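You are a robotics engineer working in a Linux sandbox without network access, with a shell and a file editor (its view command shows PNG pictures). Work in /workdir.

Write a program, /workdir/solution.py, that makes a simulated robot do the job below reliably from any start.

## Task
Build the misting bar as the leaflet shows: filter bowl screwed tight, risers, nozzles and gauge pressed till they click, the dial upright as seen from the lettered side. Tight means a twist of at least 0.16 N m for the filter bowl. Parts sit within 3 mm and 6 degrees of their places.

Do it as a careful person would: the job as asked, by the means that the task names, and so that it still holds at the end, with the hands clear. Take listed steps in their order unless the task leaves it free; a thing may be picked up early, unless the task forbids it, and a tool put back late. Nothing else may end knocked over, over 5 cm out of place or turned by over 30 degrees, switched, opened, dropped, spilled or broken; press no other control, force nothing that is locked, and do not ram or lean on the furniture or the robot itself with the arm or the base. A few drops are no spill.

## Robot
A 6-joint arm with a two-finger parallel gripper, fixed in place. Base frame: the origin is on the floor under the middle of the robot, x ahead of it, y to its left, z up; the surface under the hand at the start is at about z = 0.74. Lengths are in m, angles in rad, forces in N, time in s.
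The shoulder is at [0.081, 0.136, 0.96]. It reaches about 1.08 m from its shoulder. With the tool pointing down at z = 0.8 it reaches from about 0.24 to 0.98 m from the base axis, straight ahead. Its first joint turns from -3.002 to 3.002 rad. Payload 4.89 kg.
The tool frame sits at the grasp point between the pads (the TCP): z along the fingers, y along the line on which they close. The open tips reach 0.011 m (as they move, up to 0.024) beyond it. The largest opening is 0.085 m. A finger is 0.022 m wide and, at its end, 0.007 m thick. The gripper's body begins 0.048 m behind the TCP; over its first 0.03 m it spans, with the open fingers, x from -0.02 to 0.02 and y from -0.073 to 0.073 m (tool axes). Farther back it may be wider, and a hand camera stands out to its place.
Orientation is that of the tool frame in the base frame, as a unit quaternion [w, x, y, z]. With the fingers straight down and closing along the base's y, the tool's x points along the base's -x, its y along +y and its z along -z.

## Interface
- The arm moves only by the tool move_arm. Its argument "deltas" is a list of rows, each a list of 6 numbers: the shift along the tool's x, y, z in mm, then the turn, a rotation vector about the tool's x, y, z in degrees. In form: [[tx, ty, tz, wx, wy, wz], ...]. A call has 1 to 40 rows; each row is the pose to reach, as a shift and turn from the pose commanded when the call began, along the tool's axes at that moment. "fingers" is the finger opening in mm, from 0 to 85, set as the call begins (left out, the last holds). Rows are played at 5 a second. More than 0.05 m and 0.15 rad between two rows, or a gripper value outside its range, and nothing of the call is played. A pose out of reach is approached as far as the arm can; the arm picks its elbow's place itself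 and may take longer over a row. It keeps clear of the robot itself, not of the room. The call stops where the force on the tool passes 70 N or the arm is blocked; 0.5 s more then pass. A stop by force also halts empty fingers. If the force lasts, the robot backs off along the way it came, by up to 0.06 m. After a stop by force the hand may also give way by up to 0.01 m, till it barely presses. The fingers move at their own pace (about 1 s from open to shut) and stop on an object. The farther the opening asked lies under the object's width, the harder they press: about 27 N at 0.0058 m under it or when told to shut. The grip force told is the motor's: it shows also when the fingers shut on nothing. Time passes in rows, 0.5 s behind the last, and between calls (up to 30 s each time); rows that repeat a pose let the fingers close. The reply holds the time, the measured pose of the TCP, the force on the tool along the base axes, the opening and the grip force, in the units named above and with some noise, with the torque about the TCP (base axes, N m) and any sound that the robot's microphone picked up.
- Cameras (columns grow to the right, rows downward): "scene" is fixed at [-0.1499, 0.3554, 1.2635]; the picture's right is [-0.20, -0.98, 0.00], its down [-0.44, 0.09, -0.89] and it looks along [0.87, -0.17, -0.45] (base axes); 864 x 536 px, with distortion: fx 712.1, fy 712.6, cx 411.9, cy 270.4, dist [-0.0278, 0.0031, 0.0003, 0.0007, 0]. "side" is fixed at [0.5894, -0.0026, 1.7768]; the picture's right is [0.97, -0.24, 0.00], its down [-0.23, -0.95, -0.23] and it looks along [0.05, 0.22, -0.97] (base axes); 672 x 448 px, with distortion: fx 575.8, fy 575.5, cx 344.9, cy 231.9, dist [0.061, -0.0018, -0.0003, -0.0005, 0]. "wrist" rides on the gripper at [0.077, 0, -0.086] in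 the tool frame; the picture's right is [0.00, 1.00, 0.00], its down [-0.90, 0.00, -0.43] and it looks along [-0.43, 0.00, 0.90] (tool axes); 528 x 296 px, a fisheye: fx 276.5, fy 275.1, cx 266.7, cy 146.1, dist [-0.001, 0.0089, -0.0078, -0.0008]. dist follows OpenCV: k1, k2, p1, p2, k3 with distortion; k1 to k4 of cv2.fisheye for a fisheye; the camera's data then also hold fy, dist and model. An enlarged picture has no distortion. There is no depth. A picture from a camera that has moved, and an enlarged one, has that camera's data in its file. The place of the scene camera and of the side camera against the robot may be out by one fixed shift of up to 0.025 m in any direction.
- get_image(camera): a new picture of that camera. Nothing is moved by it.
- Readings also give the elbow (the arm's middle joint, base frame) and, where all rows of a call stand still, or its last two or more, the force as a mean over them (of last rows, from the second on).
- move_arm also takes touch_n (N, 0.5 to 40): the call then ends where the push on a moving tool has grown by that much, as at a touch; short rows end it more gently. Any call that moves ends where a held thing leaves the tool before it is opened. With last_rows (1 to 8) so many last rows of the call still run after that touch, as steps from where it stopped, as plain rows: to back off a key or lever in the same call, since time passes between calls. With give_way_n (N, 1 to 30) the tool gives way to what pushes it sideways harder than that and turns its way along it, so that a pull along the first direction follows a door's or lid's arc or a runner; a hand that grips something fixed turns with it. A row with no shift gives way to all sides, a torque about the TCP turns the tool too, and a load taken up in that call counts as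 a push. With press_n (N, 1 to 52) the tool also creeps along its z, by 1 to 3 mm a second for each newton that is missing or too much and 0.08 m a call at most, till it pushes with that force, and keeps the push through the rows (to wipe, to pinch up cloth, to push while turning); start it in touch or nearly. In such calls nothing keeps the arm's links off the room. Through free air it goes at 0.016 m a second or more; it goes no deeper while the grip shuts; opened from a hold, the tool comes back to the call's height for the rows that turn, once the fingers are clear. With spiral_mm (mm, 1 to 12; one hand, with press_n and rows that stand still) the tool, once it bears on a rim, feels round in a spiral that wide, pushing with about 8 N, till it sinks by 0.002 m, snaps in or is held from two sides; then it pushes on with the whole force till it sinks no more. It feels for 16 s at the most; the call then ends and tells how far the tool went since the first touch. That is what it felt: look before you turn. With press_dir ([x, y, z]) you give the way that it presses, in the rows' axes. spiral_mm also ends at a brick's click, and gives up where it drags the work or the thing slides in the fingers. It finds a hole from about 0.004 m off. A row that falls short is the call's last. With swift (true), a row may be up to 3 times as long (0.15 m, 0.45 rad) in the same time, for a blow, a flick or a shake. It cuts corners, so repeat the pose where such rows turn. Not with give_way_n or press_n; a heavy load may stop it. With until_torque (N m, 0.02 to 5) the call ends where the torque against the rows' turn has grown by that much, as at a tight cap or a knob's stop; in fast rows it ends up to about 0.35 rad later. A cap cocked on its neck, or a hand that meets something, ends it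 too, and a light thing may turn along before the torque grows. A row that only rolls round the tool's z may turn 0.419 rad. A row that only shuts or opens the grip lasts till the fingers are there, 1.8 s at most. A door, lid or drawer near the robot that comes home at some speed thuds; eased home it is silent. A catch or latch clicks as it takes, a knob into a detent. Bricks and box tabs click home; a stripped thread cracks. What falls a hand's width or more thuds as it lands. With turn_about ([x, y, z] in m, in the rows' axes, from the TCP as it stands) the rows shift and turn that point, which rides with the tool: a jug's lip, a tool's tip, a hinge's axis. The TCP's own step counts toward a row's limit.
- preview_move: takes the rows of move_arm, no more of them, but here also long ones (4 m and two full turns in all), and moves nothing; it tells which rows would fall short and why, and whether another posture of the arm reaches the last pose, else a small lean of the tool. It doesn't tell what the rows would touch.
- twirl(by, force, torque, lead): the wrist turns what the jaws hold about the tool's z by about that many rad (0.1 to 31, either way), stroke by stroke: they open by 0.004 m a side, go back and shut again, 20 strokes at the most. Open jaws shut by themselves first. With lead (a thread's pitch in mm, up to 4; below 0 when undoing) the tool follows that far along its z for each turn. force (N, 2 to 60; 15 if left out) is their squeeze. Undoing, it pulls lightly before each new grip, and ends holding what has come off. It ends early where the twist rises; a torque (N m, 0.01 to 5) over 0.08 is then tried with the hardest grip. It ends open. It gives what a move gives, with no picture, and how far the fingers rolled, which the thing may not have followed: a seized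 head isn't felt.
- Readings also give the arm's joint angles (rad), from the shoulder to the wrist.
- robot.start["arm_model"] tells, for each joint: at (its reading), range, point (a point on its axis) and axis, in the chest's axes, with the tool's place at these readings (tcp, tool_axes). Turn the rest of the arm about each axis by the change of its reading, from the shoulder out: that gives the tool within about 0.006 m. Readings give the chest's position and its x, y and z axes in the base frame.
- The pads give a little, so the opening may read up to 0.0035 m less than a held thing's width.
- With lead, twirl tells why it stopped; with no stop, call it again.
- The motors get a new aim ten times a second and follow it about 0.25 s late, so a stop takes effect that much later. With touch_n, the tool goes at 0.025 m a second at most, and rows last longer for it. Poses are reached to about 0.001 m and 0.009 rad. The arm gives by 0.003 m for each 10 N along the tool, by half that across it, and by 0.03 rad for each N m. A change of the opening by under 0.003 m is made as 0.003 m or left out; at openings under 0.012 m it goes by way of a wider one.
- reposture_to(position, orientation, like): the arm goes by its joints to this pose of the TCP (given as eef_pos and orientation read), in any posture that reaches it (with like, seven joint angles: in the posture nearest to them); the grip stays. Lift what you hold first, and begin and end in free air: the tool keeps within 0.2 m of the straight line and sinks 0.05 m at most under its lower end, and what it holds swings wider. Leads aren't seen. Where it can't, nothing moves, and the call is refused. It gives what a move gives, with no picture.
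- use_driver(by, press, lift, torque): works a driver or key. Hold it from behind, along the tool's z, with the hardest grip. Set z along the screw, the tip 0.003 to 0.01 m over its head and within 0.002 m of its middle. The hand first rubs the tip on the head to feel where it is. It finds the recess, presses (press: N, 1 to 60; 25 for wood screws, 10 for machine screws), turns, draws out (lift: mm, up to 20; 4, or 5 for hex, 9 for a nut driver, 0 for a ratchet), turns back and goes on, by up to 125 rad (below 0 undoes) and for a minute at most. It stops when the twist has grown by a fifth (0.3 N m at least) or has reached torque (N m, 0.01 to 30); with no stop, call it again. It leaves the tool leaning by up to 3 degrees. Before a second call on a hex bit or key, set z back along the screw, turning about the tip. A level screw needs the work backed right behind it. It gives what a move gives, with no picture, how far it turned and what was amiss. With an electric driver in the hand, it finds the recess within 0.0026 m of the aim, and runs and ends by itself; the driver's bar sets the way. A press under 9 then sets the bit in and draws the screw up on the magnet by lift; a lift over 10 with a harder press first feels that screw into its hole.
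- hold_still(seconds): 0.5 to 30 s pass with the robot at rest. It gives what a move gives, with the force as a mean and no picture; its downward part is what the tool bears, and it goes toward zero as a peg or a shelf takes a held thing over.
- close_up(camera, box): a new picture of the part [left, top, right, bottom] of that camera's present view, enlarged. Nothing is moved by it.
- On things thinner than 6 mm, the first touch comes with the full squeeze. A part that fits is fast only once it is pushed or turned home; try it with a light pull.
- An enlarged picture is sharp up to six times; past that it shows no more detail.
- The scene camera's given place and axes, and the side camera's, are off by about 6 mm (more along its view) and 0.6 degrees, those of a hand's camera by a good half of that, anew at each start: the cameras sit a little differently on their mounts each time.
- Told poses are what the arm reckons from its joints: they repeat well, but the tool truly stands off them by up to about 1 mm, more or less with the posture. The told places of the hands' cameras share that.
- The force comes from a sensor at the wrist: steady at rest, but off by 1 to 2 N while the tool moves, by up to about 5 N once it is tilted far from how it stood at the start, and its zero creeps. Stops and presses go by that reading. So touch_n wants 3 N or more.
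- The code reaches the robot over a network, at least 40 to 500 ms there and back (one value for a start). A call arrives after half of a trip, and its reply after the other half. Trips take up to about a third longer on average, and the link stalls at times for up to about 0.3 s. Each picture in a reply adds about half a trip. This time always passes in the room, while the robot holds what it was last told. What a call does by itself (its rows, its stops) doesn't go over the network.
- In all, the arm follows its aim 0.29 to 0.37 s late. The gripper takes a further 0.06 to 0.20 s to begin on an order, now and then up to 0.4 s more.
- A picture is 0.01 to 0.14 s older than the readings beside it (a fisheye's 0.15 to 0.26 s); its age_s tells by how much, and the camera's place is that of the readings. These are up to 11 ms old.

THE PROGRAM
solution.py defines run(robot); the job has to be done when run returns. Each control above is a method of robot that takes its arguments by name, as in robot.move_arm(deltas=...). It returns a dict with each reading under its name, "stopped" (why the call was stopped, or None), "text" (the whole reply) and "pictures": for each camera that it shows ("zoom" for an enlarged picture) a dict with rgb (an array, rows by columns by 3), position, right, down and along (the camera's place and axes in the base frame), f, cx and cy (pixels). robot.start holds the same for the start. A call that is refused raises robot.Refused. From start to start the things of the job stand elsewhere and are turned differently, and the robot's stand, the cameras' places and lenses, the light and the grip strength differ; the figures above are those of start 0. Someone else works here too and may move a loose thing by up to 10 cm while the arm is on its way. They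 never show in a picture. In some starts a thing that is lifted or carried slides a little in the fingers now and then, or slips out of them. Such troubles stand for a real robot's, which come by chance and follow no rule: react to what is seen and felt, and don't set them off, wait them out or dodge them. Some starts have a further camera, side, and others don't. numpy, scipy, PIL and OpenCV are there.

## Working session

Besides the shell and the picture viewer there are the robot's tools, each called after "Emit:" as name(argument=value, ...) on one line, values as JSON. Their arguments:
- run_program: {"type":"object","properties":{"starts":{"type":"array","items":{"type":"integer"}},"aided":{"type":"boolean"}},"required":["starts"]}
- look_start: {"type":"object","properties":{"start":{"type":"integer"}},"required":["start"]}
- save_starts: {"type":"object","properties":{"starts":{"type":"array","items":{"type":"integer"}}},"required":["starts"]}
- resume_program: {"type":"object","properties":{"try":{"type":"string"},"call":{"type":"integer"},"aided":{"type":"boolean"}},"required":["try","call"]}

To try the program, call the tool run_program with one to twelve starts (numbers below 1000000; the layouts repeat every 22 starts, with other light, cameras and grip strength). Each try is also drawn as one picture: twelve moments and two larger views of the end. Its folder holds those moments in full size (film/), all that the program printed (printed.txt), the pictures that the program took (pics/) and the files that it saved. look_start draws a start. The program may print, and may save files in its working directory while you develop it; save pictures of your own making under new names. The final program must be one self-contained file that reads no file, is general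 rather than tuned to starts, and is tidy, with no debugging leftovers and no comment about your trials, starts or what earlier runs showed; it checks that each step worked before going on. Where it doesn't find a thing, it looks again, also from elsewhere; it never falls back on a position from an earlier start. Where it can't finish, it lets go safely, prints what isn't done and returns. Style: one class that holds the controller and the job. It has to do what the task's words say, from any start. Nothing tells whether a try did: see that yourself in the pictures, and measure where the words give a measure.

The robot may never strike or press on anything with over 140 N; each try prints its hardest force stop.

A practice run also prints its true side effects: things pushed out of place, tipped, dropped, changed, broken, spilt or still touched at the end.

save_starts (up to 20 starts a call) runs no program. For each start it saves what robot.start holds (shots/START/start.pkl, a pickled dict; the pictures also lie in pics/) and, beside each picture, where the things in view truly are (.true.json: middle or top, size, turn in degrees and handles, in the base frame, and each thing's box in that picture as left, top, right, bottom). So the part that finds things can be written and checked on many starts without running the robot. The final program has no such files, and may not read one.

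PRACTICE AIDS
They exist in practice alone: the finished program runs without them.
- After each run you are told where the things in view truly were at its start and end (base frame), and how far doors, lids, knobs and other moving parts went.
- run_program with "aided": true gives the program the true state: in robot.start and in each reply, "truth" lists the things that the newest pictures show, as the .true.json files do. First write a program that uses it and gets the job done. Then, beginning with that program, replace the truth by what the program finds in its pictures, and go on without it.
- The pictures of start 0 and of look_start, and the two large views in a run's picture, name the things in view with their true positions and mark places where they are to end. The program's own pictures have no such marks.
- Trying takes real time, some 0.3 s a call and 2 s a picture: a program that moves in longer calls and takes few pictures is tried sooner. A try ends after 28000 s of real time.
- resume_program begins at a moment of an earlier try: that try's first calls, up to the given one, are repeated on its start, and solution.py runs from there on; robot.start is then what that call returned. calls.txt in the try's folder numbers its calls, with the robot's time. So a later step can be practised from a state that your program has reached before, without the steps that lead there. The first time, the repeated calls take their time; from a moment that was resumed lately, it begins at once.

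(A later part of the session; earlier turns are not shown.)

```bash
cd /workdir; sed -n 330,760p core.py
```

```text
            self.held.foot, self.held.axis = self.p + self.R @ self.grip.foot, self.R @ self.grip.axis
        return reply

    def play(self, p, R, **options):
        """Sends rows of tool poses to the arm; True if they were played to their end.

        Rows count from the pose last commanded, which is estimated from what was asked and what was reached.
        """
        for first in range(0, len(p), 40):
            asked_p, asked_R = p[first:first + 40], R[first:first + 40]
            shifts = (asked_p - self.aim[0]) @ self.aim[1] / MM
            turns = Rotation.from_matrix(self.aim[1].T @ asked_R).as_rotvec(degrees=True)
            reply = self.note(self.call("move_arm", deltas=np.hstack([shifts, turns]).tolist(), **options))
            short = reply["stopped"] or any(key.startswith("out of reach") for key in reply)
            lost = short or "press_n" in options or np.linalg.norm(self.p - asked_p[-1]) > 0.002
            self.aim = self.blend(asked_p[-1], asked_R[-1], self.p, self.R, 1.0 if lost else 0.3)
            if self.held and (self.width < 0.003 or "left the" in str(reply["stopped"])):
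                self.forget(self.held)
                raise RuntimeError("it slipped out of the fingers")
            if short:
                return False
        return True

    @staticmethod
    def blend(p0, R0, p1, R1, share):
        """The poses at this share of the way from one pose to another."""
        return p0 + share * (p1 - p0), turn(share * Rotation.from_matrix(R1 @ R0.T).as_rotvec()) @ R0

    def line(self, p, R, step):
        """Poses along the straight line from the present one, without that."""
        swing = Rotation.from_matrix(R @ self.aim[1].T).magnitude()
        count = int(max(np.linalg.norm(p - self.aim[0]) / step, swing / 0.1)) + 1
        return self.blend(*self.aim, p, R, np.arange(1, count + 1)[:, None] / count)

    def follow(self, path, **options):
        """Plays a finely sampled joint path in as few rows as the arm accepts, and lets the arm settle."""
        arm = self.links(path)
        rows, (p, R), stride = [], self.aim, 0.028 if self.held else 0.044
        for k in range(1, len(path)):
            if np.linalg.norm(arm.p[k] - p) > stride or np.trace(R.T @ arm.R[k]) < 1 + 2 * np.cos(0.135):
                rows.append(k - 1)
                p, R = arm.p[k - 1], arm.R[k - 1]
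        rows += [len(path) - 1] * 2
        return self.play(arm.p[rows], arm.R[rows], **options)

    @staticmethod
    def between(stops):
        """A joint path through the given postures."""
        legs = [np.linspace(a, b, int(np.abs(b - a) @ [1, 1, 1, 0.5, 0.5, 0.5] / 0.012) + 2)
                for a, b in zip(stops, stops[1:])]
        return np.vstack(legs)

    def raised(self, q, rise):
        """Postures that lift the tool from q, drawing it in where the arm would not reach."""
        arm = self.links(q[None])
        share = np.linspace(0, 1, 5)[1:, None]
        for pull in (0.0, 0.4, 1.0, -0.4):
            way = UP + pull * unit((SHOULDER - arm.p[0]) * [1, 1, 0])
            stops = self.postures(arm.p + share * rise * way, np.repeat(arm.R, len(share), 0))
            if np.all(np.isfinite(stops)):
                return list(stops)
        return []

    def routes(self, start, goal):
        """Joint paths between two postures, from the lowest to the highest."""
        levels = self.links(np.array([start, goal])).p[:, 2] - TABLE_Z
        heights = np.array([0, 0.06, 0.09, 0.12, 0.16, 0.2, 0.24] if self.held else [0, 0.12, 0.2])
        rises = np.maximum(heights[:, None] - levels, 0)
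        pairs = set(product(*rises.T)) if self.held else set(map(tuple, rises))
        pairs = [(*pair, False) for pair in sorted(pairs, key=lambda pair: np.sum((levels + pair) ** 2))]
        pairs += [(*np.maximum(height - levels, 0), tuck) for tuck in (False, True) for height in (0.28, 0.38)]
        for up, down, tuck in pairs:
            tucked = [np.array([q[0], max(self.least_lift(q[0]), -0.1), 1.8, 1.9, np.pi / 2, q[5]])
                      for q in (start, goal) if tuck]
            yield self.between([start] + self.raised(start, up) + tucked + self.raised(goal, down)[::-1] + [goal])

    def travel(self, goal, width):
        """Takes the arm to a posture along a path that keeps clear of everything known; True if it got there.

        Where the arm is stopped, it goes a little way back, and later paths avoid that posture.
        """
        def worth(gap):
            return gap - 0.7 * np.maximum(gap - 0.005, 0)

        start = self.joints(self.p[None], self.R[None])[0]
        best, best_path = -np.inf, None
        for path in self.routes(start if np.all(np.isfinite(start)) else self.q, goal):
            gaps = self.clearance(path[::2], max(width, self.width), [self.held], laden=bool(self.held))
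            p = self.links(path[::2]).p
            wanted = np.minimum(gaps[0] + 0.2 * np.linalg.norm(p - p[0], axis=1),
                                gaps[-1] + 0.2 * np.linalg.norm(p - p[-1], axis=1))
            spare = np.min(worth(gaps) - worth(np.minimum(wanted, 0.02 if self.held else 0.03)))
            spare -= 0.006 * sum(np.abs(path - stop).max(axis=1).min() < 0.05 for stop in self.stops)
            if spare > best:
                best, best_path = spare, path
            if spare > -0.001:
                break
        if best < -0.012:
            return False
        if self.follow(best_path, **({} if self.held else {"fingers": width / MM})):
            return True
        self.stops.append(self.q)
        self.follow(self.between([self.q, *best_path[np.abs(best_path - self.q).sum(axis=1).argmin()::-1][:25]]))
        return False

    # ---- pictures ----

    def develop(self, shot, wood=None):
        """Turns a camera's reply into a picture with colour classes, which are taken relative to the table top."""
        logs = np.log(cv2.GaussianBlur(shot["rgb"].astype(np.float32), (0, 0), 0.7) + 12)
        tint, light = logs[..., :2] - logs[..., 1:], logs.mean(axis=2)
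        if wood is None:
            bright = tint[light >= np.percentile(light, 35)]
            warmth = bright.sum(axis=1)
            wood = np.median(bright[warmth >= np.percentile(warmth, [12, 97]).mean()], axis=0)
        u, v = np.moveaxis(tint - wood.astype(np.float32), 2, 0)
        woody = (np.abs(u - 0.02) < 0.08) & (np.abs(v - 0.03) < 0.13)
        light = light - np.percentile(light[woody] if woody.mean() > 0.03 else light, 60)
        pale = (np.abs(u + 0.13) < 0.13) & (np.abs(v + 0.25) < 0.15)
        # Upright faces are darker and warmer than level ones, being lit by the table.
        shaded, greenness = (light < -0.35) & (light > -1.3), v - 1.9 * u
        classes = sum(bit * test.astype(np.uint16) for bit, test in (
            (WOOD, woody & (light > -0.8)), (DIM, (np.abs(u) < 0.17) & (np.abs(v) < 0.25) & (light < -0.3)),
            (LIGHT, pale & (light > -0.15)), (GREY, pale & (light > -0.9) & (light < 0.1)),
            (DARK, (np.abs(u + 0.08) < 0.2) & (np.abs(v + 0.12) < 0.25) & (light < -0.7)),
            (FADED, woody & (u + v < -0.06) & (light < 0)), (RED, (u > 0.2) & (v < 0.5 * u - 0.08)),
            (GREEN, (u < -0.18) & (v > -0.1) | shaded & (u < -0.03) & (v > 0.05) & (greenness > 0.25)),
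            (BLUE, (v < -0.38) & (u + v < -0.56) | shaded & (v < -0.2) & (u < 0.1) & (greenness < -0.13)),
            (YELLOW, (v > 0.28) & (u > -0.18) & (u < 0.4 * v + 0.03)),
            (ORANGE, (u > 0.15) & (v > 0.5 * u - 0.17) & (v < 2.2 * u))))
        left, _, right = np.linalg.svd([shot["right"], shot["down"], shot["along"]])
        return Record(position=np.array(shot["position"]), axes=left @ right, f=shot["f"], wood=wood,
                      centre=np.array([shot["cx"], shot["cy"]]), classes=classes.astype(np.uint16),
                      tones=np.dstack([0.6 * light, u, v]), near=np.full(u.shape, np.inf, np.float32), blurred={})

    def mask_hand(self, picture):
        """Notes how far from the lens the hand is in each pixel that it covers."""
        spheres = self.hand_spheres(self.width)
        spheres = spheres[spheres[:, 2] > -0.07]
        eye, axes = self.camera(picture)
        seen = (self.p + spheres[:, :3] @ self.R.T - eye) @ axes.T
        for k in np.argsort(-seen[:, 2]):
            pixel = seen[k, :2] / seen[k, 2] * picture.f + picture.centre
            size = (spheres[k, 3] + 0.001) * picture.f * np.linalg.norm(seen[k]) / seen[k, 2] ** 2
            cv2.circle(picture.near, tuple(pixel.astype(int).tolist()), int(size), float(seen[k, 2]), -1)

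    def camera(self, picture, mount=None):
        """Where the lens was and how it was turned, corrected for the way it sits on its mount."""
        mount = self.mount if mount is None else mount
        return picture.position + mount[:3] @ picture.axes, turn(mount[3:]) @ picture.axes

    def project(self, picture, points, mount=None):
        eye, axes = self.camera(picture, mount)
        seen = (points - eye) @ axes.T
        depth = np.maximum(seen[..., 2], 0.001)
        return seen[..., :2] / depth[..., None] * picture.f + picture.centre, depth

    def rays(self, picture, pixels):
        eye, axes = self.camera(picture)
        flat = (pixels - picture.centre) / picture.f
        return eye, unit(np.column_stack([flat, np.ones(len(flat))]) @ axes)

    def lookup(self, picture, points, layer):
        """A layer's values where the points appear, and whether they are in view and not behind the hand."""
        pixels, depth = self.project(picture, points)
        size = np.array(layer.shape[1::-1]) - 1
        column, row = np.moveaxis(np.clip(np.rint(pixels), 0, size).astype(int), -1, 0)
        inside = np.all((pixels >= 0) & (pixels <= size), axis=-1)
        return layer[row, column], inside & (depth < picture.near[row, column] + 0.002)

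    @staticmethod
    def blobs(picture, paint):
        """Middles and areas, in pixels, of the patches of the given colours."""
        mask = ((picture.classes & paint > 0) & np.isinf(picture.near)).astype(np.uint8)
        if paint == ORANGE:
            mask = cv2.morphologyEx(mask, cv2.MORPH_CLOSE, np.ones((int(picture.f / 25),) * 2))
        _, _, sizes, middles = cv2.connectedComponentsWithStats(cv2.morphologyEx(mask, cv2.MORPH_OPEN, np.ones((3, 3))))
        return middles[1:], sizes[1:, cv2.CC_STAT_AREA]

    # ---- fitting shapes to pictures ----

    @staticmethod
    def depth_in(part, points):
        """How far points lie inside the part, across its axis; negative outside."""
        offset = points - part.foot
        height = offset @ part.axis
        wall = np.interp(height, part.shape.h + np.arange(len(part.shape.h)) * 1e-9, part.shape.r, -1, -1)
        return wall - np.linalg.norm(offset - height[..., None] * part.axis, axis=-1)

    @staticmethod
    def samples(part, eye):
        """Rows of a point, a contour direction and a colour: the part's rims, its outlines from the eye, its skin."""
        h, r, paint = part.shape.h, part.shape.r, part.shape.paint
        rise = (eye - part.foot) @ part.axis
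        toward = eye - part.foot - rise * part.axis
        far = np.linalg.norm(toward) + 1e-9
        toward, aside = toward / far, np.cross(part.axis, toward / far)
        rows = []

        def add(height, radius, angle, sweep=0.0, climb=0.0, flare=0.0, colour=0):
            height, radius, angle = (v.reshape(-1, 1) for v in np.broadcast_arrays(height, radius, angle))
            out = np.cos(angle) * toward + np.sin(angle) * aside
            run = sweep * (np.cos(angle) * aside - np.sin(angle) * toward) + climb * part.axis + flare * out
            rows.append(np.hstack([part.foot + height * part.axis + radius * out, run, colour + 0 * angle]))

        for k in range(len(h) - 1):
            band, flare = h[k + 1] - h[k], r[k + 1] - r[k]
            if r[k] > 0:
                add(h[k], r[k], np.linspace(0, 2 * np.pi, int(np.clip(r[k] / MM * 4, 12, 48)), endpoint=False), 1.0)
            cosine = (r[k] + flare / max(band, 1e-9) * (rise - h[k])) / far
            if band > 2.5 * MM and abs(cosine) < 1:
                share = np.linspace(0, 1, int(min(band / MM / 1.5, 24)) + 2)[1:-1, None]
                add(h[k] + share * band, r[k] + share * flare, np.arccos(cosine) * np.array([-1, 1]), 0, band, flare)
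            if paint[k + 1] and np.hypot(band, flare) > 2.5 * MM:
                share = np.linspace(0, 1, int(np.hypot(band, flare) / MM / 8) + 3)[1:-1, None]
                spread = np.linspace(-1, 1, 5) * (0.8 if band > abs(flare) else 2.5)
                add(h[k] + share * band, r[k] + share * flare, spread, colour=paint[k + 1])
        return np.vstack(rows)

    def sketch(self, parts, picture):
        """What the picture should show of the parts: contour points with their normals, and coloured skin points."""
        eye, visible = self.camera(picture)[0], []
        for part in parts:
            rows = self.samples(part, eye)
            rows = rows[self.lookup(picture, rows[:, :3], picture.near)[1]]
            sight = rows[:, None, :3] + unit(eye - rows[:, None, :3]) * np.geomspace(0.5 * MM, 0.1, 20)[:, None]
            seen = np.all(self.depth_in(part, sight) < 0.1 * MM, axis=1)
            seen[seen] = np.all(self.solids(sight[seen, 5:], parts) > -0.7 * MM, axis=1)
            seen &= rows[:, 2] > TABLE_Z - 2.5 * MM
            visible.append(rows[seen])
        rows = np.vstack(visible)
        rim, skin = rows[rows[:, 6] == 0], rows[rows[:, 6] > 0]
        if len(rim) < 12:
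            return None
        pixels, depth = self.project(picture, rim[:, :3])
        along = unit(self.project(picture, rim[:, :3] + MM * unit(rim[:, 3:6]))[0] - pixels + 1e-9)
        return Record(points=rim[:, :3], pixels=pixels, along=along, normal=along[:, ::-1] * [1, -1],
                      scale=np.mean(depth) / picture.f, skin=self.project(picture, skin[:, :3])[0],
                      paint=skin[:, 6].astype(np.uint16))

    @staticmethod
    def read(layer, pixels, how=cv2.INTER_LINEAR):
        return cv2.remap(layer, pixels.astype(np.float32), None, how, borderMode=cv2.BORDER_REPLICATE)

    def align(self, picture, sketch, slack):
        """The shift, in pixels and within the slack, at which the sketch suits the picture best, and how well."""
        step = max(int(round(0.8 * MM / sketch.scale)), 1)
        if step not in picture.blurred:
            picture.blurred[step] = cv2.GaussianBlur(picture.tones, (0, 0), 0.5 * step)
        count = int(slack / sketch.scale / step)
        shifts = step * np.mgrid[-count:count + 1, -count:count + 1].reshape(2, -1).T
        spots, stride = sketch.pixels[::2, None] + shifts, step * sketch.normal[::2, None]
        contrast = self.read(picture.blurred[step], spots + stride) - self.read(picture.blurred[step], spots - stride)
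        edges = np.tanh(np.linalg.norm(contrast, axis=2) / 0.15).mean(axis=0)
        colours = 0.5
        if len(sketch.skin):
            classes = self.read(picture.classes, sketch.skin[:, None] + shifts, cv2.INTER_NEAREST)
            colours = np.mean(classes & sketch.paint[:, None] > 0, axis=0)
        score = edges * (0.2 + 0.8 * colours)
        return shifts[np.argmax(score)], score.max()

    def edges(self, picture, sketch, shift, reach):
        """For each contour point, the pixel of the nearest strong edge and that edge's weight."""
        window = max(reach / sketch.scale, 1.5)
        steps = np.arange(-int(2 * window) - 6, int(2 * window) + 7) / 2
        spots = (sketch.pixels + shift)[:, None] + steps[:, None] * sketch.normal[:, None]
        strip = sum(self.read(picture.tones, spots + aside * sketch.along[:, None]) for aside in (-1.5, 0, 1.5)) / 3
        slope = np.linalg.norm(ndimage.gaussian_filter1d(strip, 1.6, axis=1, order=1), axis=2)
        before, here, after, steps = slope[:, :-2], slope[:, 1:-1], slope[:, 2:], steps[1:-1]
        peaks = (here >= np.maximum(before, after)) & (np.abs(steps) <= window)
        merit = peaks * np.sqrt(here) * np.exp(-0.5 * (steps / window) ** 2)
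        best = np.arange(len(merit)), np.argmax(merit, axis=1)
        fine = (after[best] - before[best]) / np.maximum(4 * here[best] - 2 * before[best] - 2 * after[best], 1e-6)
        offset = steps[best[1]] + np.clip(fine, -0.5, 0.5) / 2
        weight = np.clip(here[best] * max(0.4 * MM / sketch.scale, 1) / 0.012 - 0.3, 0, 1) * peaks[best]
        return sketch.pixels + shift + offset[:, None] * sketch.normal, weight

    def fit(self, parts, pictures, spread, slack, frame=np.eye(3), mount_spread=(), pivot=None):
        """Moves the parts as one until their contours lie on the pictures' edges; returns how well they then suit.

        spread holds the expected error of three shifts and three turns along the frame's axes. With mount_spread, the
        camera's mount is adjusted too.
        """
        pivot = np.mean([middle(part) for part in parts], axis=0) if pivot is None else pivot
        scale = np.r_[spread, mount_spread]
        total = np.zeros(len(scale))

        def moved(points, change):
            return pivot + frame @ change[:3] + (points - pivot) @ turn(frame @ change[3:6]).T

        for free, reach in ((slack, 2 * MM), (slack / 3, 1.5 * MM), (0, 1.2 * MM), (0, 0.8 * MM), (0, 0.6 * MM)):
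            misses, slopes, weights = [], [], []
            for picture in pictures:
                sketch = self.sketch(parts, picture)
                if sketch is None:
                    continue
                found, weight = self.edges(picture, sketch, self.align(picture, sketch, free)[0] if free else 0, reach)
                noise = np.hypot(0.15 * MM / sketch.scale, 0.3)
                trials = np.array([dot(self.project(picture, moved(sketch.points, change), self.mount + np.resize(
                    change[6:], 6))[0] - found, sketch.normal) / noise
                    for change in np.vstack([0 * scale, 1e-5 * np.eye(len(scale))])])
                misses.append(trials[0])
                slopes.append((trials[1:] - trials[0]).T / 1e-5 * scale)
                weights.append(weight * min(25 / len(weight), 1))
            if not misses:
                return 0.0
            miss, slope, weight = map(np.concatenate, (misses, slopes, weights))
            step = np.zeros(len(scale))
            for limit in (40, 15, 8, 5, 3.5, 3) if free else (4, 3, 2.5, 2.5):
                trust = weight / (1 + ((miss + slope @ step) / limit) ** 2) ** 2
                step = -np.linalg.solve(slope.T * trust @ slope + np.eye(len(scale)), slope.T @ (trust * miss) + total)
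            total, step = total + step, step * scale
            for part in parts:
                part.foot, part.axis = moved(part.foot, step), turn(frame @ step[3:6]) @ part.axis
            pivot = pivot + frame @ step[:3]
            self.mount = self.mount + np.resize(step[6:], 6)
        return self.suits(parts, pictures, 0)

    def suits(self, parts, pictures, slack):
        """How well the parts, as they are placed, suit the pictures that show them: from 0 to 1."""
        sketches = [(picture, self.sketch(parts, picture)) for picture in pictures]
        scores = [(self.align(picture, sketch, slack)[1], len(sketch.points)) for picture, sketch in sketches if sketch]
        return sum(score * count for score, count in scores) / (sum(count for _, count in scores) + 10)

    def photo(self, target, radius):
        """An enlarged picture from the hand camera that shows a ball about the target."""
        seen = LENS_AXES @ ((target - self.p) @ self.R - LENS)
        aside = np.hypot(seen[0], seen[1]) + 1e-9
        centre = seen[:2] / aside * np.arctan2(aside, seen[2]) * self.lens["f"] + [self.lens["cx"], self.lens["cy"]]
        size = np.array(self.lens["rgb"].shape[1::-1])
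        half = max(np.arctan2(radius, np.linalg.norm(seen)) * self.lens["f"], 40)
        centre = np.clip(centre, 10, size - 10)
        box = np.r_[np.maximum(centre - half, 0), np.minimum(centre + half, size)]
        shot = self.call("close_up", camera="wrist", box=[int(v) for v in box])["pictures"]["zoom"]
        picture = self.develop(shot, self.wood)
        self.mask_hand(picture)
        return picture

    def viewpoint(self, target, distance, direction, roll=None):
        """Moves the camera to look at the target from as near the given direction as it can."""
        grid = np.meshgrid(np.radians([0, 15, 30, 45]), np.radians(np.arange(0, 360, 30)),
                           np.radians(np.arange(0, 360, 30)), [1.0, 1.2])
        tilt, azimuth, yaw, stretch = (g.ravel() for g in grid)
        R = turn(tilt[:, None] * heading(azimuth)) @ turn(yaw[:, None] * UP) @ np.diag([-1.0, 1.0, -1.0])
        sight = R @ unit(np.array([-0.3, 0.0, 1.0]))
        q = self.postures(target - distance * stretch[:, None] * sight - R @ LENS, R)
        cost = np.arccos(np.clip(-sight @ unit(direction), -1, 1)) + (stretch - 1) + 0.03 * np.abs(q - self.q).sum(1)
        if roll is not None:
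            cost += 0.3 * np.abs(q[:, 5] - roll)
        cost[self.clearance(q, OPEN) < 0.016] = np.inf
        return any(np.isfinite(cost[k]) and self.travel(q[k], OPEN) for k in np.argsort(cost)[:3])

    def sidestep(self, distance, width):
        """Moves the hand a little up and aside, for a second view; True if it did."""
        shifts = np.array([(0, 1, 0), (0, -1, 0), (1, 0, 0), (-1, 0, 0)]) @ self.R.T * [1, 1, 0] * distance + 0.02 * UP
        q = self.postures(self.p + shifts, np.repeat(self.R[None], len(shifts), 0))
        best = np.argmax(self.clearance(q, width, [self.held], 0.015, bool(self.held)) - 0.0001 * np.arange(len(q)))
        return np.all(np.isfinite(q[best])) and self.travel(q[best], width)

    # ---- finding the bench ----

    def bench(self, x, y, z=0.0):
        """A point of the bench's frame in the base frame."""
        return self.origin + np.stack(np.broadcast_arrays(x, y, z), -1) @ self.axes.T

    def spot_manifold(self, picture):
        """Looks for the row of brass ports on its grey plate; returns a score from 0 to 1, the origin and the axes."""
        eye, rays = self.rays(picture, np.argwhere(picture.classes & YELLOW)[:, ::-1])
        rays = rays[rays[:, 2] < -0.1]
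        if not len(rays):
            return 0.0, self.origin, self.axes
        brass = eye + rays * (TABLE_Z + BAR_TOP + 0.010 - eye[2]) / rays[:, 2:]
        brass = np.unique(np.round(brass / 0.006), axis=0) * [0.006, 0.006, 0] + TABLE_Z * UP
        brass = brass[::len(brass) // 500 + 1]
        angles = np.radians(np.arange(0, 360, 2))
        origins = brass[:, None, None] - PORTS[:, None, None] * heading(angles)
        origins, angles = origins.reshape(-1, 3), np.resize(angles, origins.size // 3)
        scores = np.ones(len(origins))
        for paint, floor, marks in (
                (NEUTRAL, 0.1, [(x, y, 0.008) for x in np.linspace(-0.175, 0.16, 4) for y in (-0.038, 0.038)]),
                (WOOD, 0.2, [(x, y, 0.0) for x in np.linspace(-0.175, 0.16, 8) for y in (-0.057, 0.057)]),
                (YELLOW, 0.3, [(x + side, side, 0.046) for x in PORTS for side in (-0.005, 0.005)]),
                (DARK, 0.2, [(SPIGOT + x, y, 0.042) for x in (-0.008, 0.008) for y in (-0.008, 0.008)]),
                (WOOD, 0.4, [(x, y, 0.0) for x in (-0.2, -0.22) for y in (-0.035, 0, 0.035)])):
            x, y, z = np.array(marks).T[:, :, None, None]
            points = origins + x * heading(angles) + y * heading(angles + np.pi / 2) + z * UP
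            classes, seen = self.lookup(picture, points, picture.classes)
            scores *= floor + (1 - floor) * np.mean(seen & (classes & paint > 0), axis=0)
            best = np.argsort(-scores)[:len(scores) // 4 + 1]
            origins, angles, scores = origins[best], angles[best], scores[best]
        return scores[0], origins[0], turn(angles[0] * UP)

    def flatten(self, picture, layer, height, cell=CELL):
        """A layer of the picture as a map of the bench, for what lies at the given height."""
        eye, axes = self.camera(picture)
        lens = np.array([[picture.f, 0, picture.centre[0]], [0, picture.f, picture.centre[1]], [0, 0, 1]])
        plane = np.column_stack([cell * self.axes[:, :2], self.bench(*MAP_CORNER, height) - eye])
        size = [round(side / cell) for side in MAP_SIZE]
        return cv2.warpPerspective(layer, lens @ axes @ plane, size, flags=cv2.INTER_NEAREST | cv2.WARP_INVERSE_MAP)

    def place_manifold(self, origin, axes):
        """Takes this as the manifold's pose and moves along all that belongs on it, and the map until that is drawn."""
        for part in sum(self.steps, [part for part in self.parts if part.seated]):
            part.foot = origin + axes @ ((part.foot - self.bar.origin) @ self.bar.axes)
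        self.bar = Record(origin=origin, axes=axes)
        self.body = [Record(middle=origin + axes @ (low + high) / 2, half=(high - low) / 2, axes=axes)
                     for low, high in BODY]
        self.fittings = [piece("port", origin + axes @ [x, 0, BAR_TOP]) for x in PORTS]
        self.fittings.append(piece("spigot", origin + axes @ [SPIGOT, 0, BAR_TOP]))
        if self.distances is None:
            self.origin, self.axes = origin, axes

    def register(self, pictures, slack, mount_spread=(), lift=MM):
        """Fits the manifold's pose to the pictures; returns how well it then suits them, with all that is on it."""
        spread = [slack, slack, lift, 0.0003, 0.0003, 4 * slack]
        self.fit(self.fittings, pictures, spread, slack, mount_spread=mount_spread)
        along = self.fittings[-1].foot - self.fittings[0].foot
        axes = turn(np.arctan2(along[1], along[0]) * UP)
        self.place_manifold(self.fittings[2].foot - axes @ [PORTS[2], 0, BAR_TOP], axes)
        return self.suits(self.fittings + [part for part in self.parts if part.seated], pictures, 0)

    def find_racks(self, pictures):
        """Finds the racks, which lie along the manifold, by their edges and by being redder than the table."""
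        sums = 0.0
        for picture in pictures:
            wooden = (picture.classes & WOOD > 0) & np.isinf(picture.near)
            redness = picture.tones[..., 1] - 0.4 * picture.tones[..., 2]
            layers = self.flatten(picture, np.dstack([wooden, redness, picture.tones[..., 0]]), RACK_TOP, MM)
            wooden, redness, light = cv2.split(layers)
            slopes = [np.tanh(np.abs(cv2.Sobel(light, -1, *way, ksize=5)) / 2) for way in ((1, 0), (0, 1))]
            sums = sums + np.dstack([wooden, np.clip(redness / 0.03, 0, 1), *slopes]) * wooden[..., None]
```

```bash
cd /workdir; sed -n 760,1260p core.py
```

```text
            sums = sums + np.dstack([wooden, np.clip(redness / 0.03, 0, 1), *slopes]) * wooden[..., None]
        redness, ends, sides = cv2.split(sums[..., 1:] / np.maximum(sums[..., :1], 2))
        self.racks = []
        for length, width in RACKS:
            end, side = cv2.blur(ends, (1, width)), cv2.blur(sides, (length, 1))
            score = (cv2.blur(redness, (length, width)) * np.roll(end, length // 2, 1) * np.roll(end, -length // 2, 1)
                     * np.roll(side, width // 2, 0) * np.roll(side, -width // 2, 0))
            row, column = np.unravel_index(score.argmax(), score.shape)
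            if score[row, column] > 0.06:
                redness[row - width:row + width, column - length // 2:column + length // 2] = 0
                centre = self.bench(*(MAP_CORNER + MM * np.array([column, row])), RACK_TOP / 2)
                self.racks.append(Record(middle=centre, half=np.r_[length * MM, width * MM, RACK_TOP] / 2,
                                         axes=self.axes))

    # ---- finding the parts ----

    def sightings(self, pictures, paint, form):
        """Points where patches of this colour, about the size of this shape, are seen from several sides."""
        views = []
        for picture in pictures:
            middles, areas = self.blobs(picture, paint)
            eye, rays = self.rays(picture, middles)
            areas = areas * ((eye[2] - self.origin[2]) / picture.f / rays[:, 2]) ** 2 / form.radius
            keep = (rays[:, 2] < -0.3) & (areas > 0.8 * form.radius) & (areas < 3 * form.length + 5 * form.radius)
            if keep.any():
                views.append((eye, rays[keep]))
        if not views:
            return []
        heights = self.origin[2] + np.arange(2, 170, 2) * MM
        points = np.vstack([eye + rays[:, None] * ((heights - eye[2]) / rays[:, 2:])[..., None] for eye, rays in views])
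        votes = 0.0
        for eye, rays in views:
            miss = dot(points - eye, points - eye) - ((points - eye) @ rays.T).max(axis=2) ** 2
            votes = votes + np.exp(-miss / (0.002 + 0.1 * form.length) ** 2)
        points, votes = points[np.arange(len(points)), votes.argmax(axis=1)], votes.max(axis=1)
        share = votes / np.maximum(sum(self.lookup(picture, points, picture.near)[1] for picture in pictures), 2)
        found = []
        for k in np.argsort(-votes):
            if votes[k] > 1.4 and share[k] > 0.25 and all(np.linalg.norm(points[k] - p) > 0.015 for p in found):
                found.append(points[k])
        return found

    def recognise(self, name, point, height, pictures):
        """The part in the pose that suits the pictures best, with this height of its axis near the point."""
        pictures = [picture for picture in pictures if self.lookup(picture, point, picture.near)[1]]

        def best_of(trials):
            for trial in trials:
                trial.foot[2] += max(self.origin[2] - underside(trial), 0)
            for few, keep in ((pictures[::len(pictures) // 2 + 1], 8), (pictures, 3)):
                trials = sorted(trials, key=lambda trial: -self.suits([trial], few, 0.004))[:keep]
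            for trial in trials:
                trial.score = self.fit([trial], pictures, [0.005] * 3 + [0.15] * 3, 0.004)
            return max(trials, key=self.credit)

        level = heading(np.radians(np.arange(0, 360, 20)))
        part = best_of([piece(name, point - height * axis, axis) for axis in np.vstack([UP, -UP, level])]
                       + [piece(name, np.r_[point[:2], self.origin[2] + z]) for z in (0, RACK_TOP - STEM)])
        if abs(part.axis[2]) < 0.95 and middle(part)[2] > self.origin[2] + part.shape.radius + 0.003:
            way = unit(part.axis * [1, 1, 0])
            leaning = [unit(sign * way + slope * UP) for sign in (1, -1) for slope in (-0.9, -0.5, -0.2, 0.2, 0.5, 0.9)]
            trials = [piece(name, middle(part) - axis * part.shape.length / 2, axis) for axis in leaning]
            part = max(part, best_of(trials), key=self.credit)
        if name == "cartridge" and part.axis[2] < 0:
            part.foot, part.axis = part.foot + part.axis * part.shape.length, -part.axis
        return part

    def credit(self, part):
        """How well a fitted pose suits the pictures; zero if it floats or shares its place with something else."""
        skin = self.samples(part, part.foot + UP)[:, :3]
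        clearance = underside(part) - self.origin[2]
        lowest = part.shape.entry + 0.003 if part.axis[2] > 0.9 else 0.002
        core = part.foot + np.linspace(lowest, part.shape.length - 0.002, 8)[:, None] * part.axis
        support = self.solids(skin, [part] + [other for other in self.parts if not other.seated], 0.01).min()
        possible = -0.004 < clearance and min(support, clearance) < 0.006 and self.solids(core, [part]).min() > -0.0005
        return part.score * possible

    def plausible(self, part):
        return self.credit(part) > 0.4

    def promise(self, part):
        """A part's score, less something for each time that a close look at that spot has found nothing."""
        return part.score - 0.2 * sum(np.linalg.norm(middle(part) - spot) < 0.012 for spot in self.empty_spots)

    def find_parts(self, names, pictures):
        """Adds to the known parts those of the given names that the pictures show; a name may come more than once."""
        for name in dict.fromkeys(names):
            found = []
            for paint, height in SHAPES[name].keys:
                for point in self.sightings(pictures, paint, SHAPES[name]):
                    if sum(self.promise(part) > 0.65 for part in found) >= names.count(name):
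                        break
                    taken = any(self.gap_to(part, point) < 0.002 and part.score > 0.6 for part in found)
                    if not taken and self.solids(point) > 0.001 and not self.on_map(self.clutter, point):
                        found += filter(self.plausible, [self.recognise(name, point, height * MM, pictures)])
            found.sort(key=self.promise, reverse=True)
            for _ in range(names.count(name)):
                found = [part for part in found if self.plausible(part)]
                self.parts, found = self.parts + found[:1], found[1:]

    # ---- mapping what else is in the way ----

    def on_map(self, layer, points):
        cells = np.rint((((points - self.origin) @ self.axes)[..., :2] - MAP_CORNER) / CELL).astype(int)
        column, row = np.moveaxis(np.clip(cells, 0, [len(MAP_X) - 1, len(MAP_Y) - 1]), -1, 0)
        return layer[row, column]

    def hidden(self, pictures, heights):
        """For each height, the cells that no picture sees through to the bare table or to a known thing."""
        corners = np.mgrid[-1:2:2, -1:2:2, -1:2:2].reshape(3, -1).T
        hidden = np.ones((len(heights), len(MAP_Y), len(MAP_X)), bool)
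        for picture in pictures:
            bare = (picture.classes & WOOD > 0) & (picture.tones[..., 1] + picture.tones[..., 2] > -0.07)
            bare = (bare & (picture.tones[..., 0] > -0.35)).astype(np.uint8)
            known = [box.middle + corners * box.half @ box.axes.T for box in self.body + self.racks]
            known += [self.samples(part, picture.position)[:, :3] for part in self.fittings + self.parts]
            for pixels, depth in (self.project(picture, points) for points in known):
                if depth.min() > 0.05:
                    outline = cv2.convexHull(pixels.astype(np.int32))
                    cv2.polylines(cv2.fillConvexPoly(bare, outline, 1), [outline], True, 1, 9)
            bare = cv2.erode(bare * np.isinf(picture.near), np.ones((3, 3)))
            bare = cv2.morphologyEx(bare, cv2.MORPH_OPEN, np.ones((9, 9)))
            hidden &= [self.flatten(picture, bare, height) == 0 for height in heights]
        return hidden

    def find_clutter(self, pictures):
        """Marks the cells that lie off the table or under big things such as the leaflet."""
        hidden = self.hidden(pictures, [0.0])[0]
        self.clutter = cv2.morphologyEx(hidden.astype(np.uint8), cv2.MORPH_OPEN, np.ones((17, 17))) > 0
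        self.table_end = MAP_X[np.sum(~hidden, axis=0) * CELL > 0.15].max()
        self.table_front = MAP_Y[np.sum(~hidden, axis=1) * CELL > 0.25].min()

    def map_obstacles(self, pictures):
        """Works out the distance to everything on the table that is neither the manifold, a rack nor a part."""
        x, y = np.meshgrid(MAP_X, MAP_Y)
        heights = np.arange(0, CLUTTER_TOP, 2 * CELL)
        blocked = self.hidden(pictures, heights) & (y > self.table_front + 0.015) & (x < self.table_end - 0.015)
        footprint = ndimage.binary_opening(blocked[0] & blocked[1], np.ones((5, 5)))
        near = ndimage.distance_transform_edt(~footprint) * CELL < 0.045
        for level, height in enumerate(heights):
            blocked[level] &= near if height < 0.14 else blocked[level - 1]
        # The leaflet stands behind the manifold and leans back from its lower edge.
        labels = ndimage.label(self.clutter & (y > 0.04) & (y < 0.3) & (x < self.table_end - 0.015))[0]
        behind = labels[(labels > 0) & (np.abs(x) < 0.2)]
        if len(behind) * CELL ** 2 > 0.005:
            leaflet = labels == np.bincount(behind).argmax()
            columns = leaflet.any(axis=0)
            edge = MAP_Y[leaflet.argmax(axis=0)]
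            slope, offset = stats.theilslopes(edge[columns], MAP_X[columns], method="joint")[:2]
            above = heights[:, None, None] > 0.012 + LEAFLET_SLOPE * (y - offset - slope * x)
            blocked &= ~(above & (ndimage.distance_transform_edt(~leaflet) * CELL < 0.05))
        blocked = ndimage.binary_opening(blocked, np.ones((1, 2, 2)))[:, ::2, ::2]
        self.distances = ndimage.distance_transform_edt(~blocked).astype(np.float32) * 2 * CELL - CELL

    # ---- surveying ----

    def unfold(self):
        """Brings an arm that starts folded over backwards into the kind of posture that all planning is made for."""
        if np.abs(self.joints(self.p[None], self.R[None])[0] - self.q).max() < 0.2:
            return
        pan = np.clip(np.arctan2(self.p[1], self.p[0]), -1.0, 1.0)
        q = np.array([pan, 0.0, 1.4, 1.4, np.pi / 2, pan])
        arm = self.links(q[None])
        self.note(self.call("reposture_to", position=arm.p[0].tolist(), like=np.insert(q, 2, 0.0).tolist(),
                            orientation=np.roll(Rotation.from_matrix(arm.R[0]).as_quat(), 1).tolist()))
        self.aim = self.p, self.R
        if np.abs(self.q - q).max() > 0.2:
            raise RuntimeError("the arm cannot unfold")

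    def fixed_views(self):
        """Pictures from the cameras in the room, and then from the hand as it turns on the spot."""
        for camera, shot in self.robot.start["pictures"].items():
            if camera != "wrist":
                box = [0, 0, *shot["rgb"].shape[1::-1]]
                yield self.develop(self.call("close_up", camera=camera, box=box)["pictures"]["zoom"])
        for roll in (0.0, -1.4, -2.8, 1.4, 2.8):
            self.follow(self.between([self.q, np.r_[self.q[:5], roll]]), fingers=OPEN / MM)
            yield self.photo(self.p + self.R @ [0, 0, 0.3], 0.5)

    def find_manifold(self):
        """Spots the manifold from afar and makes sure of it from above; returns that picture."""
        self.shift(max(TABLE_Z + 0.34 - self.p[2], 0) * UP, 0.04)
        for picture in self.fixed_views():
            for _ in range(3):
                score, origin, axes = self.spot_manifold(picture)
                if score < 0.17:
                    break
                self.place_manifold(origin, axes)
                if np.isfinite(picture.near).any() and score > 0.28 and self.register([picture], 0.012) > 0.2:
                    return picture
                self.viewpoint(self.origin, 0.46, self.axes @ [0, -0.5, 1], 0.0)
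                picture = self.photo(self.origin, 0.36)
        raise RuntimeError("the manifold is nowhere to be seen")

    def sweep(self):
        """Looks at the whole bench from many sides; yields each picture."""
        for (x, y), lean, roll in SURVEY:
            if self.viewpoint(self.bench(x, y), 0.46, self.axes @ np.r_[lean, 1], roll):
                yield self.photo(self.bench(x, y), 0.30)

    def survey(self):
        """Learns where the manifold, the racks, the parts and all else stand, and how the hand camera sits."""
        views, close_ups = [self.find_manifold()], []
        self.wood = views[0].wood
        self.find_clutter(views)
        for view in self.sweep():
            views.append(view)
            if len(views) < 4:
                self.find_clutter(views)
            ports = min(self.bench(np.array([-0.1, 0.09]), 0, BAR_TOP), key=lambda p: np.linalg.norm(p - self.p))
            if 2 < len(views) < 10:
                close_ups.append(self.photo(ports, 0.09))
        if self.register(views + close_ups, 0.014, [0.003] * 3 + [0.006] * 3) < 0.3:
            raise RuntimeError("the manifold cannot be measured")
        self.find_racks(views)
        self.find_clutter(views)
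        self.find_parts(KIT, views)
        self.map_obstacles(views)

    def remeasure(self):
        """Measures the manifold anew: it stands loose on the table, and work on it can shift it."""
        before, self.disturbed = self.bar, False
        for slack in (0.005, 0.014):
            spot, direction = self.fittings[2].foot, self.bar.axes @ [0, -0.5, 1]
            pictures = [self.photo(spot, 0.14) for roll in (-1.5, 1.5) if self.viewpoint(spot, 0.3, direction, roll)]
            if self.register(pictures, slack, lift=0.01 * MM) > 0.4:
                return
            self.place_manifold(before.origin, before.axes)
            self.viewpoint(before.origin, 0.46, direction, 0.0)
            score, origin, axes = self.spot_manifold(self.photo(before.origin, 0.36))
            if score > 0.1:
                self.place_manifold(np.r_[origin[:2], before.origin[2]], axes)
        self.place_manifold(before.origin, before.axes)

    def forget(self, part):
        """Drops a part from the known ones, and notes where to look for it."""
        self.parts = [other for other in self.parts if other is not part]
        self.last_seen = np.r_[middle(part)[:2], self.origin[2]]
        self.held = None if part is self.held else self.held

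    @contextmanager
    def without(self, part, *stand_ins):
        """Leaves a part out of the known ones for a while."""
        known, self.parts = self.parts, [other for other in self.parts if other is not part] + list(stand_ins)
        try:
            yield
        finally:
            self.parts = known

    def loose(self, name):
        return [part for part in self.parts if part.name == name and not part.seated]

    def take_stock(self, pictures):
        """Forgets loose parts that the pictures no longer show in their places, and looks for all that are missing."""
        for part in [part for part in self.parts if not part.seated or part.name == "strainer"
                     and self.solids(middle(part) + 0.02 * UP) > 0]:
            showing = [picture for picture in pictures if self.lookup(picture, middle(part), picture.near)[1]]
            if len(showing) > 1 and self.suits([part], showing, 0.002) < 0.35:
                self.forget(part)
        missing = list(KIT)
        for part in self.parts:
            missing.remove(part.name)
        self.find_parts(missing, pictures)

    def locate(self, name):
        """A loose part of this name. Where a part has gone missing, it looks there first, and then everywhere."""
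        if self.last_seen is not None:
            spot, self.last_seen, pictures = self.last_seen, None, []
            for lean in ((0, -0.7), (0.5, 0.2), (-0.5, 0.2), (0, 0)):
                if self.viewpoint(spot, 0.34, self.axes @ np.r_[lean, 1]):
                    pictures.append(self.photo(spot, 0.19))
            self.take_stock(pictures)
            self.last_seen = None
        if not self.loose(name):
            self.take_stock(list(self.sweep()))
        if not self.loose(name):
            raise RuntimeError("it is nowhere to be seen")
        return max(self.loose(name), key=self.promise)

    def laid_flat(self, part, pictures):
        """The part fitted as lying on the table, if that suits the pictures about as well; else the part as it is."""
        axis = unit(part.axis * [1, 1, 0] + 1e-9)
        centre = np.r_[middle(part)[:2], self.origin[2] + part.shape.radius]
        if part.name == "bowl" or abs(part.axis[2]) > 0.15 or abs(middle(part)[2] - centre[2]) > 0.003:
            return part
        flat = piece(part.name, centre - axis * part.shape.length / 2, axis)
        flat.score = self.fit([flat], pictures, [0.003, 0.003, 0.0002, 0.001, 0.001, 0.1], 0.003)
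        flat.foot[2] = TABLE_Z + part.shape.radius
        return flat if flat.score > part.score - 0.04 else part

    def study(self, part, first=None):
        """Measures a part anew, in any pose, from here and from a little aside; returns the pictures."""
        radius = part.shape.length / 2 + 0.02
        pictures = [first or self.photo(middle(part), radius)]
        if self.sidestep(0.045, OPEN):
            pictures.append(self.photo(middle(part), radius))
        with self.without(part):
            found = piece(part.name, part.foot, part.axis)
            found.score = self.fit([found], pictures, [0.004] * 3 + [0.1] * 3, 0.008)
            height = part.shape.keys[0][1] * MM
            found = max(found, self.recognise(part.name, found.foot + height * found.axis, height, pictures),
                        key=lambda trial: self.credit(trial) + 0.03 * trial.axis[2])
            found = self.laid_flat(found, pictures)
            present = self.credit(found) and min(self.suits([found], [picture], 0) for picture in pictures) > 0.4
        if not present:
            self.forget(part)
            self.empty_spots.append(middle(part))
            raise RuntimeError("it is not where it was")
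        part.foot, part.axis, part.score = found.foot, found.axis, found.score
        return pictures

    # ---- planning grasps ----

    def grasps(self, form):
        """Ways to hold a shape across its axis: its foot and axis in the tool frame, and how firm the hold is."""
        grid = np.meshgrid(np.radians(np.arange(-165, 181, 15)), np.array([-7.5, -4, 0, 4, 7.5]) * MM,
                           np.array([0.5, 2, 3.5, 5, 6.5, 8, 10, 13, 18]) * MM, form.grips)
        angle, aside, deep, grip = (g.ravel() for g in grid)
        axis = np.stack([np.sin(angle), 0 * angle, -np.cos(angle)], -1)
        foot = np.stack([aside, 0 * aside, self.tip(form.girth) - deep], -1) - grip[:, None] * axis
        heights = np.arange(0.25, form.length / MM, 0.5) * MM
        line = foot[:, None] + heights[:, None] * axis[:, None]
        back = self.tip(form.girth) - line[..., 2]
        on_pad = np.minimum.reduce([0.011 - np.abs(line[..., 0]), back, 0.037 - back])
        excess = np.interp(heights, form.h, form.r) - form.girth / 2
        contact = np.sum(np.clip(on_pad / 0.005, 0, 1) * (np.abs(excess) < 0.3 * MM), axis=1) * 0.5 * MM
        keep = (contact > 2 * MM) & ~np.any((on_pad > -0.003) & (excess > 0.3 * MM), axis=1)
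        keep &= (grip == form.grips[0]) | (aside == 0) & (np.abs(axis[:, 0]) > 0.6)
        firm = np.sqrt(np.minimum(contact / min(contact.max(), 0.02), 1)) - 8 * np.abs(aside)
        firm -= 2 * np.abs(deep - 0.013) + 0.3 * (grip != form.grips[0])
        if form is SHAPES["gauge"]:
            firm -= 0.4 * ~self.faces_lens(axis)
        central = (aside == 0) & (deep > 0.009)
        return Record(foot=foot[keep], axis=axis[keep], firm=firm[keep], central=central[keep])

    @staticmethod
    def faces_lens(axis):
        """Whether the hand camera can see the top of a part that is held with this axis in the tool frame."""
        return axis @ unit(LENS) > 0.4

    def poses(self, grasps, foot, axis):
        """Tool poses for each grasp, at each azimuth about the axis, of a part that is placed thus."""
        first = across(axis)[0] if abs(axis[2]) < 0.9 else unit(np.cross(axis, np.cross(self.R[:, 1], axis)))
        y = turn(AZIMUTHS[:, None] * axis) @ first
        world = np.stack([np.cross(y, axis), y, 0 * y + axis], -1)
        inner = np.reshape(grasps.axis, (-1, 3))
        y = unit([0, 1, 0] - inner * inner[:, 1:2])
        R = world @ np.stack([np.cross(y, inner), y, inner], -2)[:, None]
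        return foot - (R @ np.reshape(grasps.foot, (-1, 1, 3, 1)))[..., 0], R

    @staticmethod
    def uprightness(R):
        """Zero for a tool that points straight down, less as it leans, and minus infinity where it leans too far."""
        return np.where(R[..., 2, 2] < -0.2, -0.3 * np.arccos(np.clip(-R[..., 2, 2], -1, 1)) ** 2, -np.inf)

    def ease(self, p, R, part, opening, rise, placed=True):
        """How well tool poses suit closing on the part, and rising from there: 0 at best, minus infinity at worst."""
        size, p, R = p.shape[:-1], p.reshape(-1, 3), R.reshape(-1, 3, 3)
        ease, closed = self.uprightness(R), min(part.shape.girth, opening)
        lowest = p[:, 2] + R[:, 2, 2] * self.tip(closed) - np.abs(R[:, 2, :2]) @ [0.011, closed / 2 + 0.007]
        ease[lowest < TABLE_Z] = -np.inf
        rows = np.flatnonzero(np.isfinite(ease))
        low, high = self.postures(p[rows], R[rows]), self.postures(p[rows] + rise * UP, R[rows])
        gap = np.where(np.abs(high - low).sum(axis=1) < 2, 1.0, -1.0)
        for q, width, skip in ((low, opening, [] if placed else [part]), (low, closed, [part]),
                               ((low + high) / 2, opening, [part]), (high, opening, [part])):
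            good = gap > 0.8 * MM
            if good.any():
                gap[good] = np.minimum(gap[good], self.clearance(q[good], width, skip, 0.005))
        strain = np.maximum(0.6 - high[:, 2], 0) + np.maximum(np.abs(low[:, 4] - 1.5) - 0.8, 0)
        strain += 0.3 * sum(np.abs(high - q).max(axis=1) < 0.3 for q in self.dead_ends)
        cost = 1.2 * (1 - gap / 0.005) ** 2 + strain + 0.02 * np.abs(high - self.q).sum(axis=1)
        ease[rows] -= np.where(gap > 0.8 * MM, cost, np.inf)
        return ease.reshape(size)

    def rests(self, part):
        """Poses in which the part could lie in the open; those with its top toward the robot come first."""
        spots = self.bench(*np.meshgrid(MAP_X[::4], MAP_Y[MAP_Y > self.table_front + 0.07][::4])).reshape(-1, 3)
        free = np.minimum.reduce([self.solids(spots + 0.01 * UP, [part], 0.08), self.room(spots + 0.01 * UP),
                                  self.room(spots + 0.1 * UP) - 0.06])
        merit = free - 0.15 * np.abs(np.linalg.norm((spots - SHOULDER)[:, :2], axis=1) - 0.62)
        merit -= 0.02 * np.linalg.norm(spots - part.foot, axis=1)
        places = []
        for _ in range(3):
            places.append(np.r_[spots[np.argmax(merit), :2], TABLE_Z + part.shape.radius])
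            merit[np.linalg.norm(spots - places[-1], axis=1) < 0.1] = -np.inf
        rests = []
        for angles in ([0], [50, -50], [100, -100], [180]):
            for place in places:
                axes = heading(np.arctan2(*(SHOULDER - place)[1::-1]) + np.radians(angles))
                rests += [piece(part.name, place - axis * part.shape.length / 2, axis) for axis in axes]
        return rests

    def leaning(self, rest, pitch):
        """A pose with one end raised from a lying one, so that a part which is let go in it falls into the other."""
        axis = np.cos(pitch) * rest.axis + np.sin(pitch) * UP
        part = piece(rest.name, rest.foot + (rest.axis - axis) * rest.shape.length * (pitch < 0), axis)
        part.foot[2] += self.origin[2] - underside(part)
        return part

    def choose(self, part, goal, least=-np.inf, lift=MM):
        """The best grasp that takes the part to this height over the goal, if there is one of the least merit."""
        grasps, best = self.grasps(part.shape), None
        p, R = self.poses(grasps, part.foot, part.axis)
        goal_p, goal_R = self.poses(grasps, goal.foot + lift * UP, goal.axis)
        bound = grasps.firm + self.uprightness(R).max(axis=1) + self.uprightness(goal_R).max(axis=1)
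        for spare, handicap in ((0.014, 0.0), (0.008, 0.1)):
            opening = 2 * part.shape.radius + spare
            for rows in np.array_split(np.argsort(-bound), 16):
                rows = rows[bound[rows] - handicap > least + 0.15]
                if not len(rows):
                    break
                lifting = self.ease(p[rows], R[rows], part, opening, HOVER)
                merit = grasps.firm[rows] + lifting.max(axis=1) - handicap
                good = merit > least
                merit[good] += self.ease(goal_p[rows[good]], goal_R[rows[good]], part, part.shape.girth + 0.01,
                                         part.shape.entry + 0.02, False).max(axis=1)
                if merit.max() > least:
                    least, pose = merit.max(), (rows[np.argmax(merit)], np.argmax(lifting[np.argmax(merit)]))
                    best = Record(p=p[pose], R=R[pose], opening=opening, merit=least, goal=goal)
        return best

    def plan(self, part, goal):
        """A grasp that takes the part to its goal, or else to a rest from which it can be taken better; or None."""
        best = self.choose(part, goal)
        least = best.merit if best else -np.inf
        if least > -0.3:
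            return best
        for rest in self.rests(part):
            there = self.choose(part, self.leaning(rest, -0.42 * (part.axis[2] < -0.7)), least + 0.3, 0.006)
            if there:
                with self.without(part, rest):
                    onward = self.choose(rest, goal, least + 0.3)
                merit = min(there.merit, onward.merit) - 0.3 if onward else min(there.merit, 0) - 1.5
                if merit > least:
                    best, least = there, merit
                if onward and onward.merit > min(there.merit, -0.3):
                    break
        return best

    # ---- handling ----

    def go(self, p, R, width):
        """Travels to a tool pose; one that cannot be reached is avoided from then on."""
        q = self.postures(p[None], R[None])[0]
        if not (np.all(np.isfinite(q)) and self.travel(q, width)):
            self.dead_ends.append(q)
            raise RuntimeError("the way is blocked")

    def shift(self, offset, step=0.015, **options):
        return self.play(*self.line(self.aim[0] + offset, self.aim[1], step), **options)

    def wait(self, rows=1, **options):
        return self.play(*(np.repeat(pose[None], rows, 0) for pose in self.aim), **options)

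    def over(self, p, R):
        """The lowest point well over a tool pose at which the hand has room to open wide."""
        points = p + np.r_[HOVER:0.17:0.02, 0.04, 0.02, 0.0][:, None] * UP
        q = self.postures(points, np.repeat(R[None], len(points), 0))
        return points[np.argmax(self.clearance(q, OPEN, [self.held], 0.01))]

    def rise(self):
        """Lifts the hand straight up into free air."""
        self.play(*self.line(self.over(*self.aim), self.aim[1], 0.015))

    def zero_load(self):
        self.tare, self.load = self.tare + self.load, np.zeros(6)

    def unload(self):
        """Backs off by as much as the arm has given under its load."""
        for least in (4, 7, 7):
            force = self.load[:3] @ self.R
            if np.linalg.norm(force) > least:
                self.shift(self.R @ (force * [0.2, 0.2, 0.4]) * MM, 0.01)

    def clasp(self, part, p, R, opening):
        """Comes down on the part from above with the fingers open, and closes them on it."""
        self.go(p + HOVER * UP, R, opening)
        self.zero_load()
        if not self.play(*self.line(p, R, 0.005), touch_n=6):
            if self.p[2] - p[2] > 0.003:
                raise RuntimeError("the fingers met something")
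            self.shift(0.001 * UP)
        self.close(part, opening)

    def close(self, part, opening):
        self.wait(fingers=0)
        if abs(self.width + 0.0005 - part.shape.girth) > 0.003:
            self.wait(2)
        if abs(self.width + 0.0005 - part.shape.girth) > 0.003:
            self.wait(fingers=opening / MM)
            raise RuntimeError("the fingers did not close on it")
        self.take_up(part, part)

    def take_up(self, part, seen):
        """Notes that the part is in the fingers, in the pose that was seen but centred between them."""
        axis, pinch = unit(seen.axis @ self.R * [1, 0, 1]), nearest(seen, self.p + 0.01 * self.R[:, 2])
        foot = (pinch - self.p) @ self.R * [1, 0, 1] - (pinch - seen.foot) @ seen.axis * axis
        self.held, self.grip = part, Record(foot=foot, axis=axis)
        part.foot, part.axis = self.p + self.R @ foot, self.R @ axis
```

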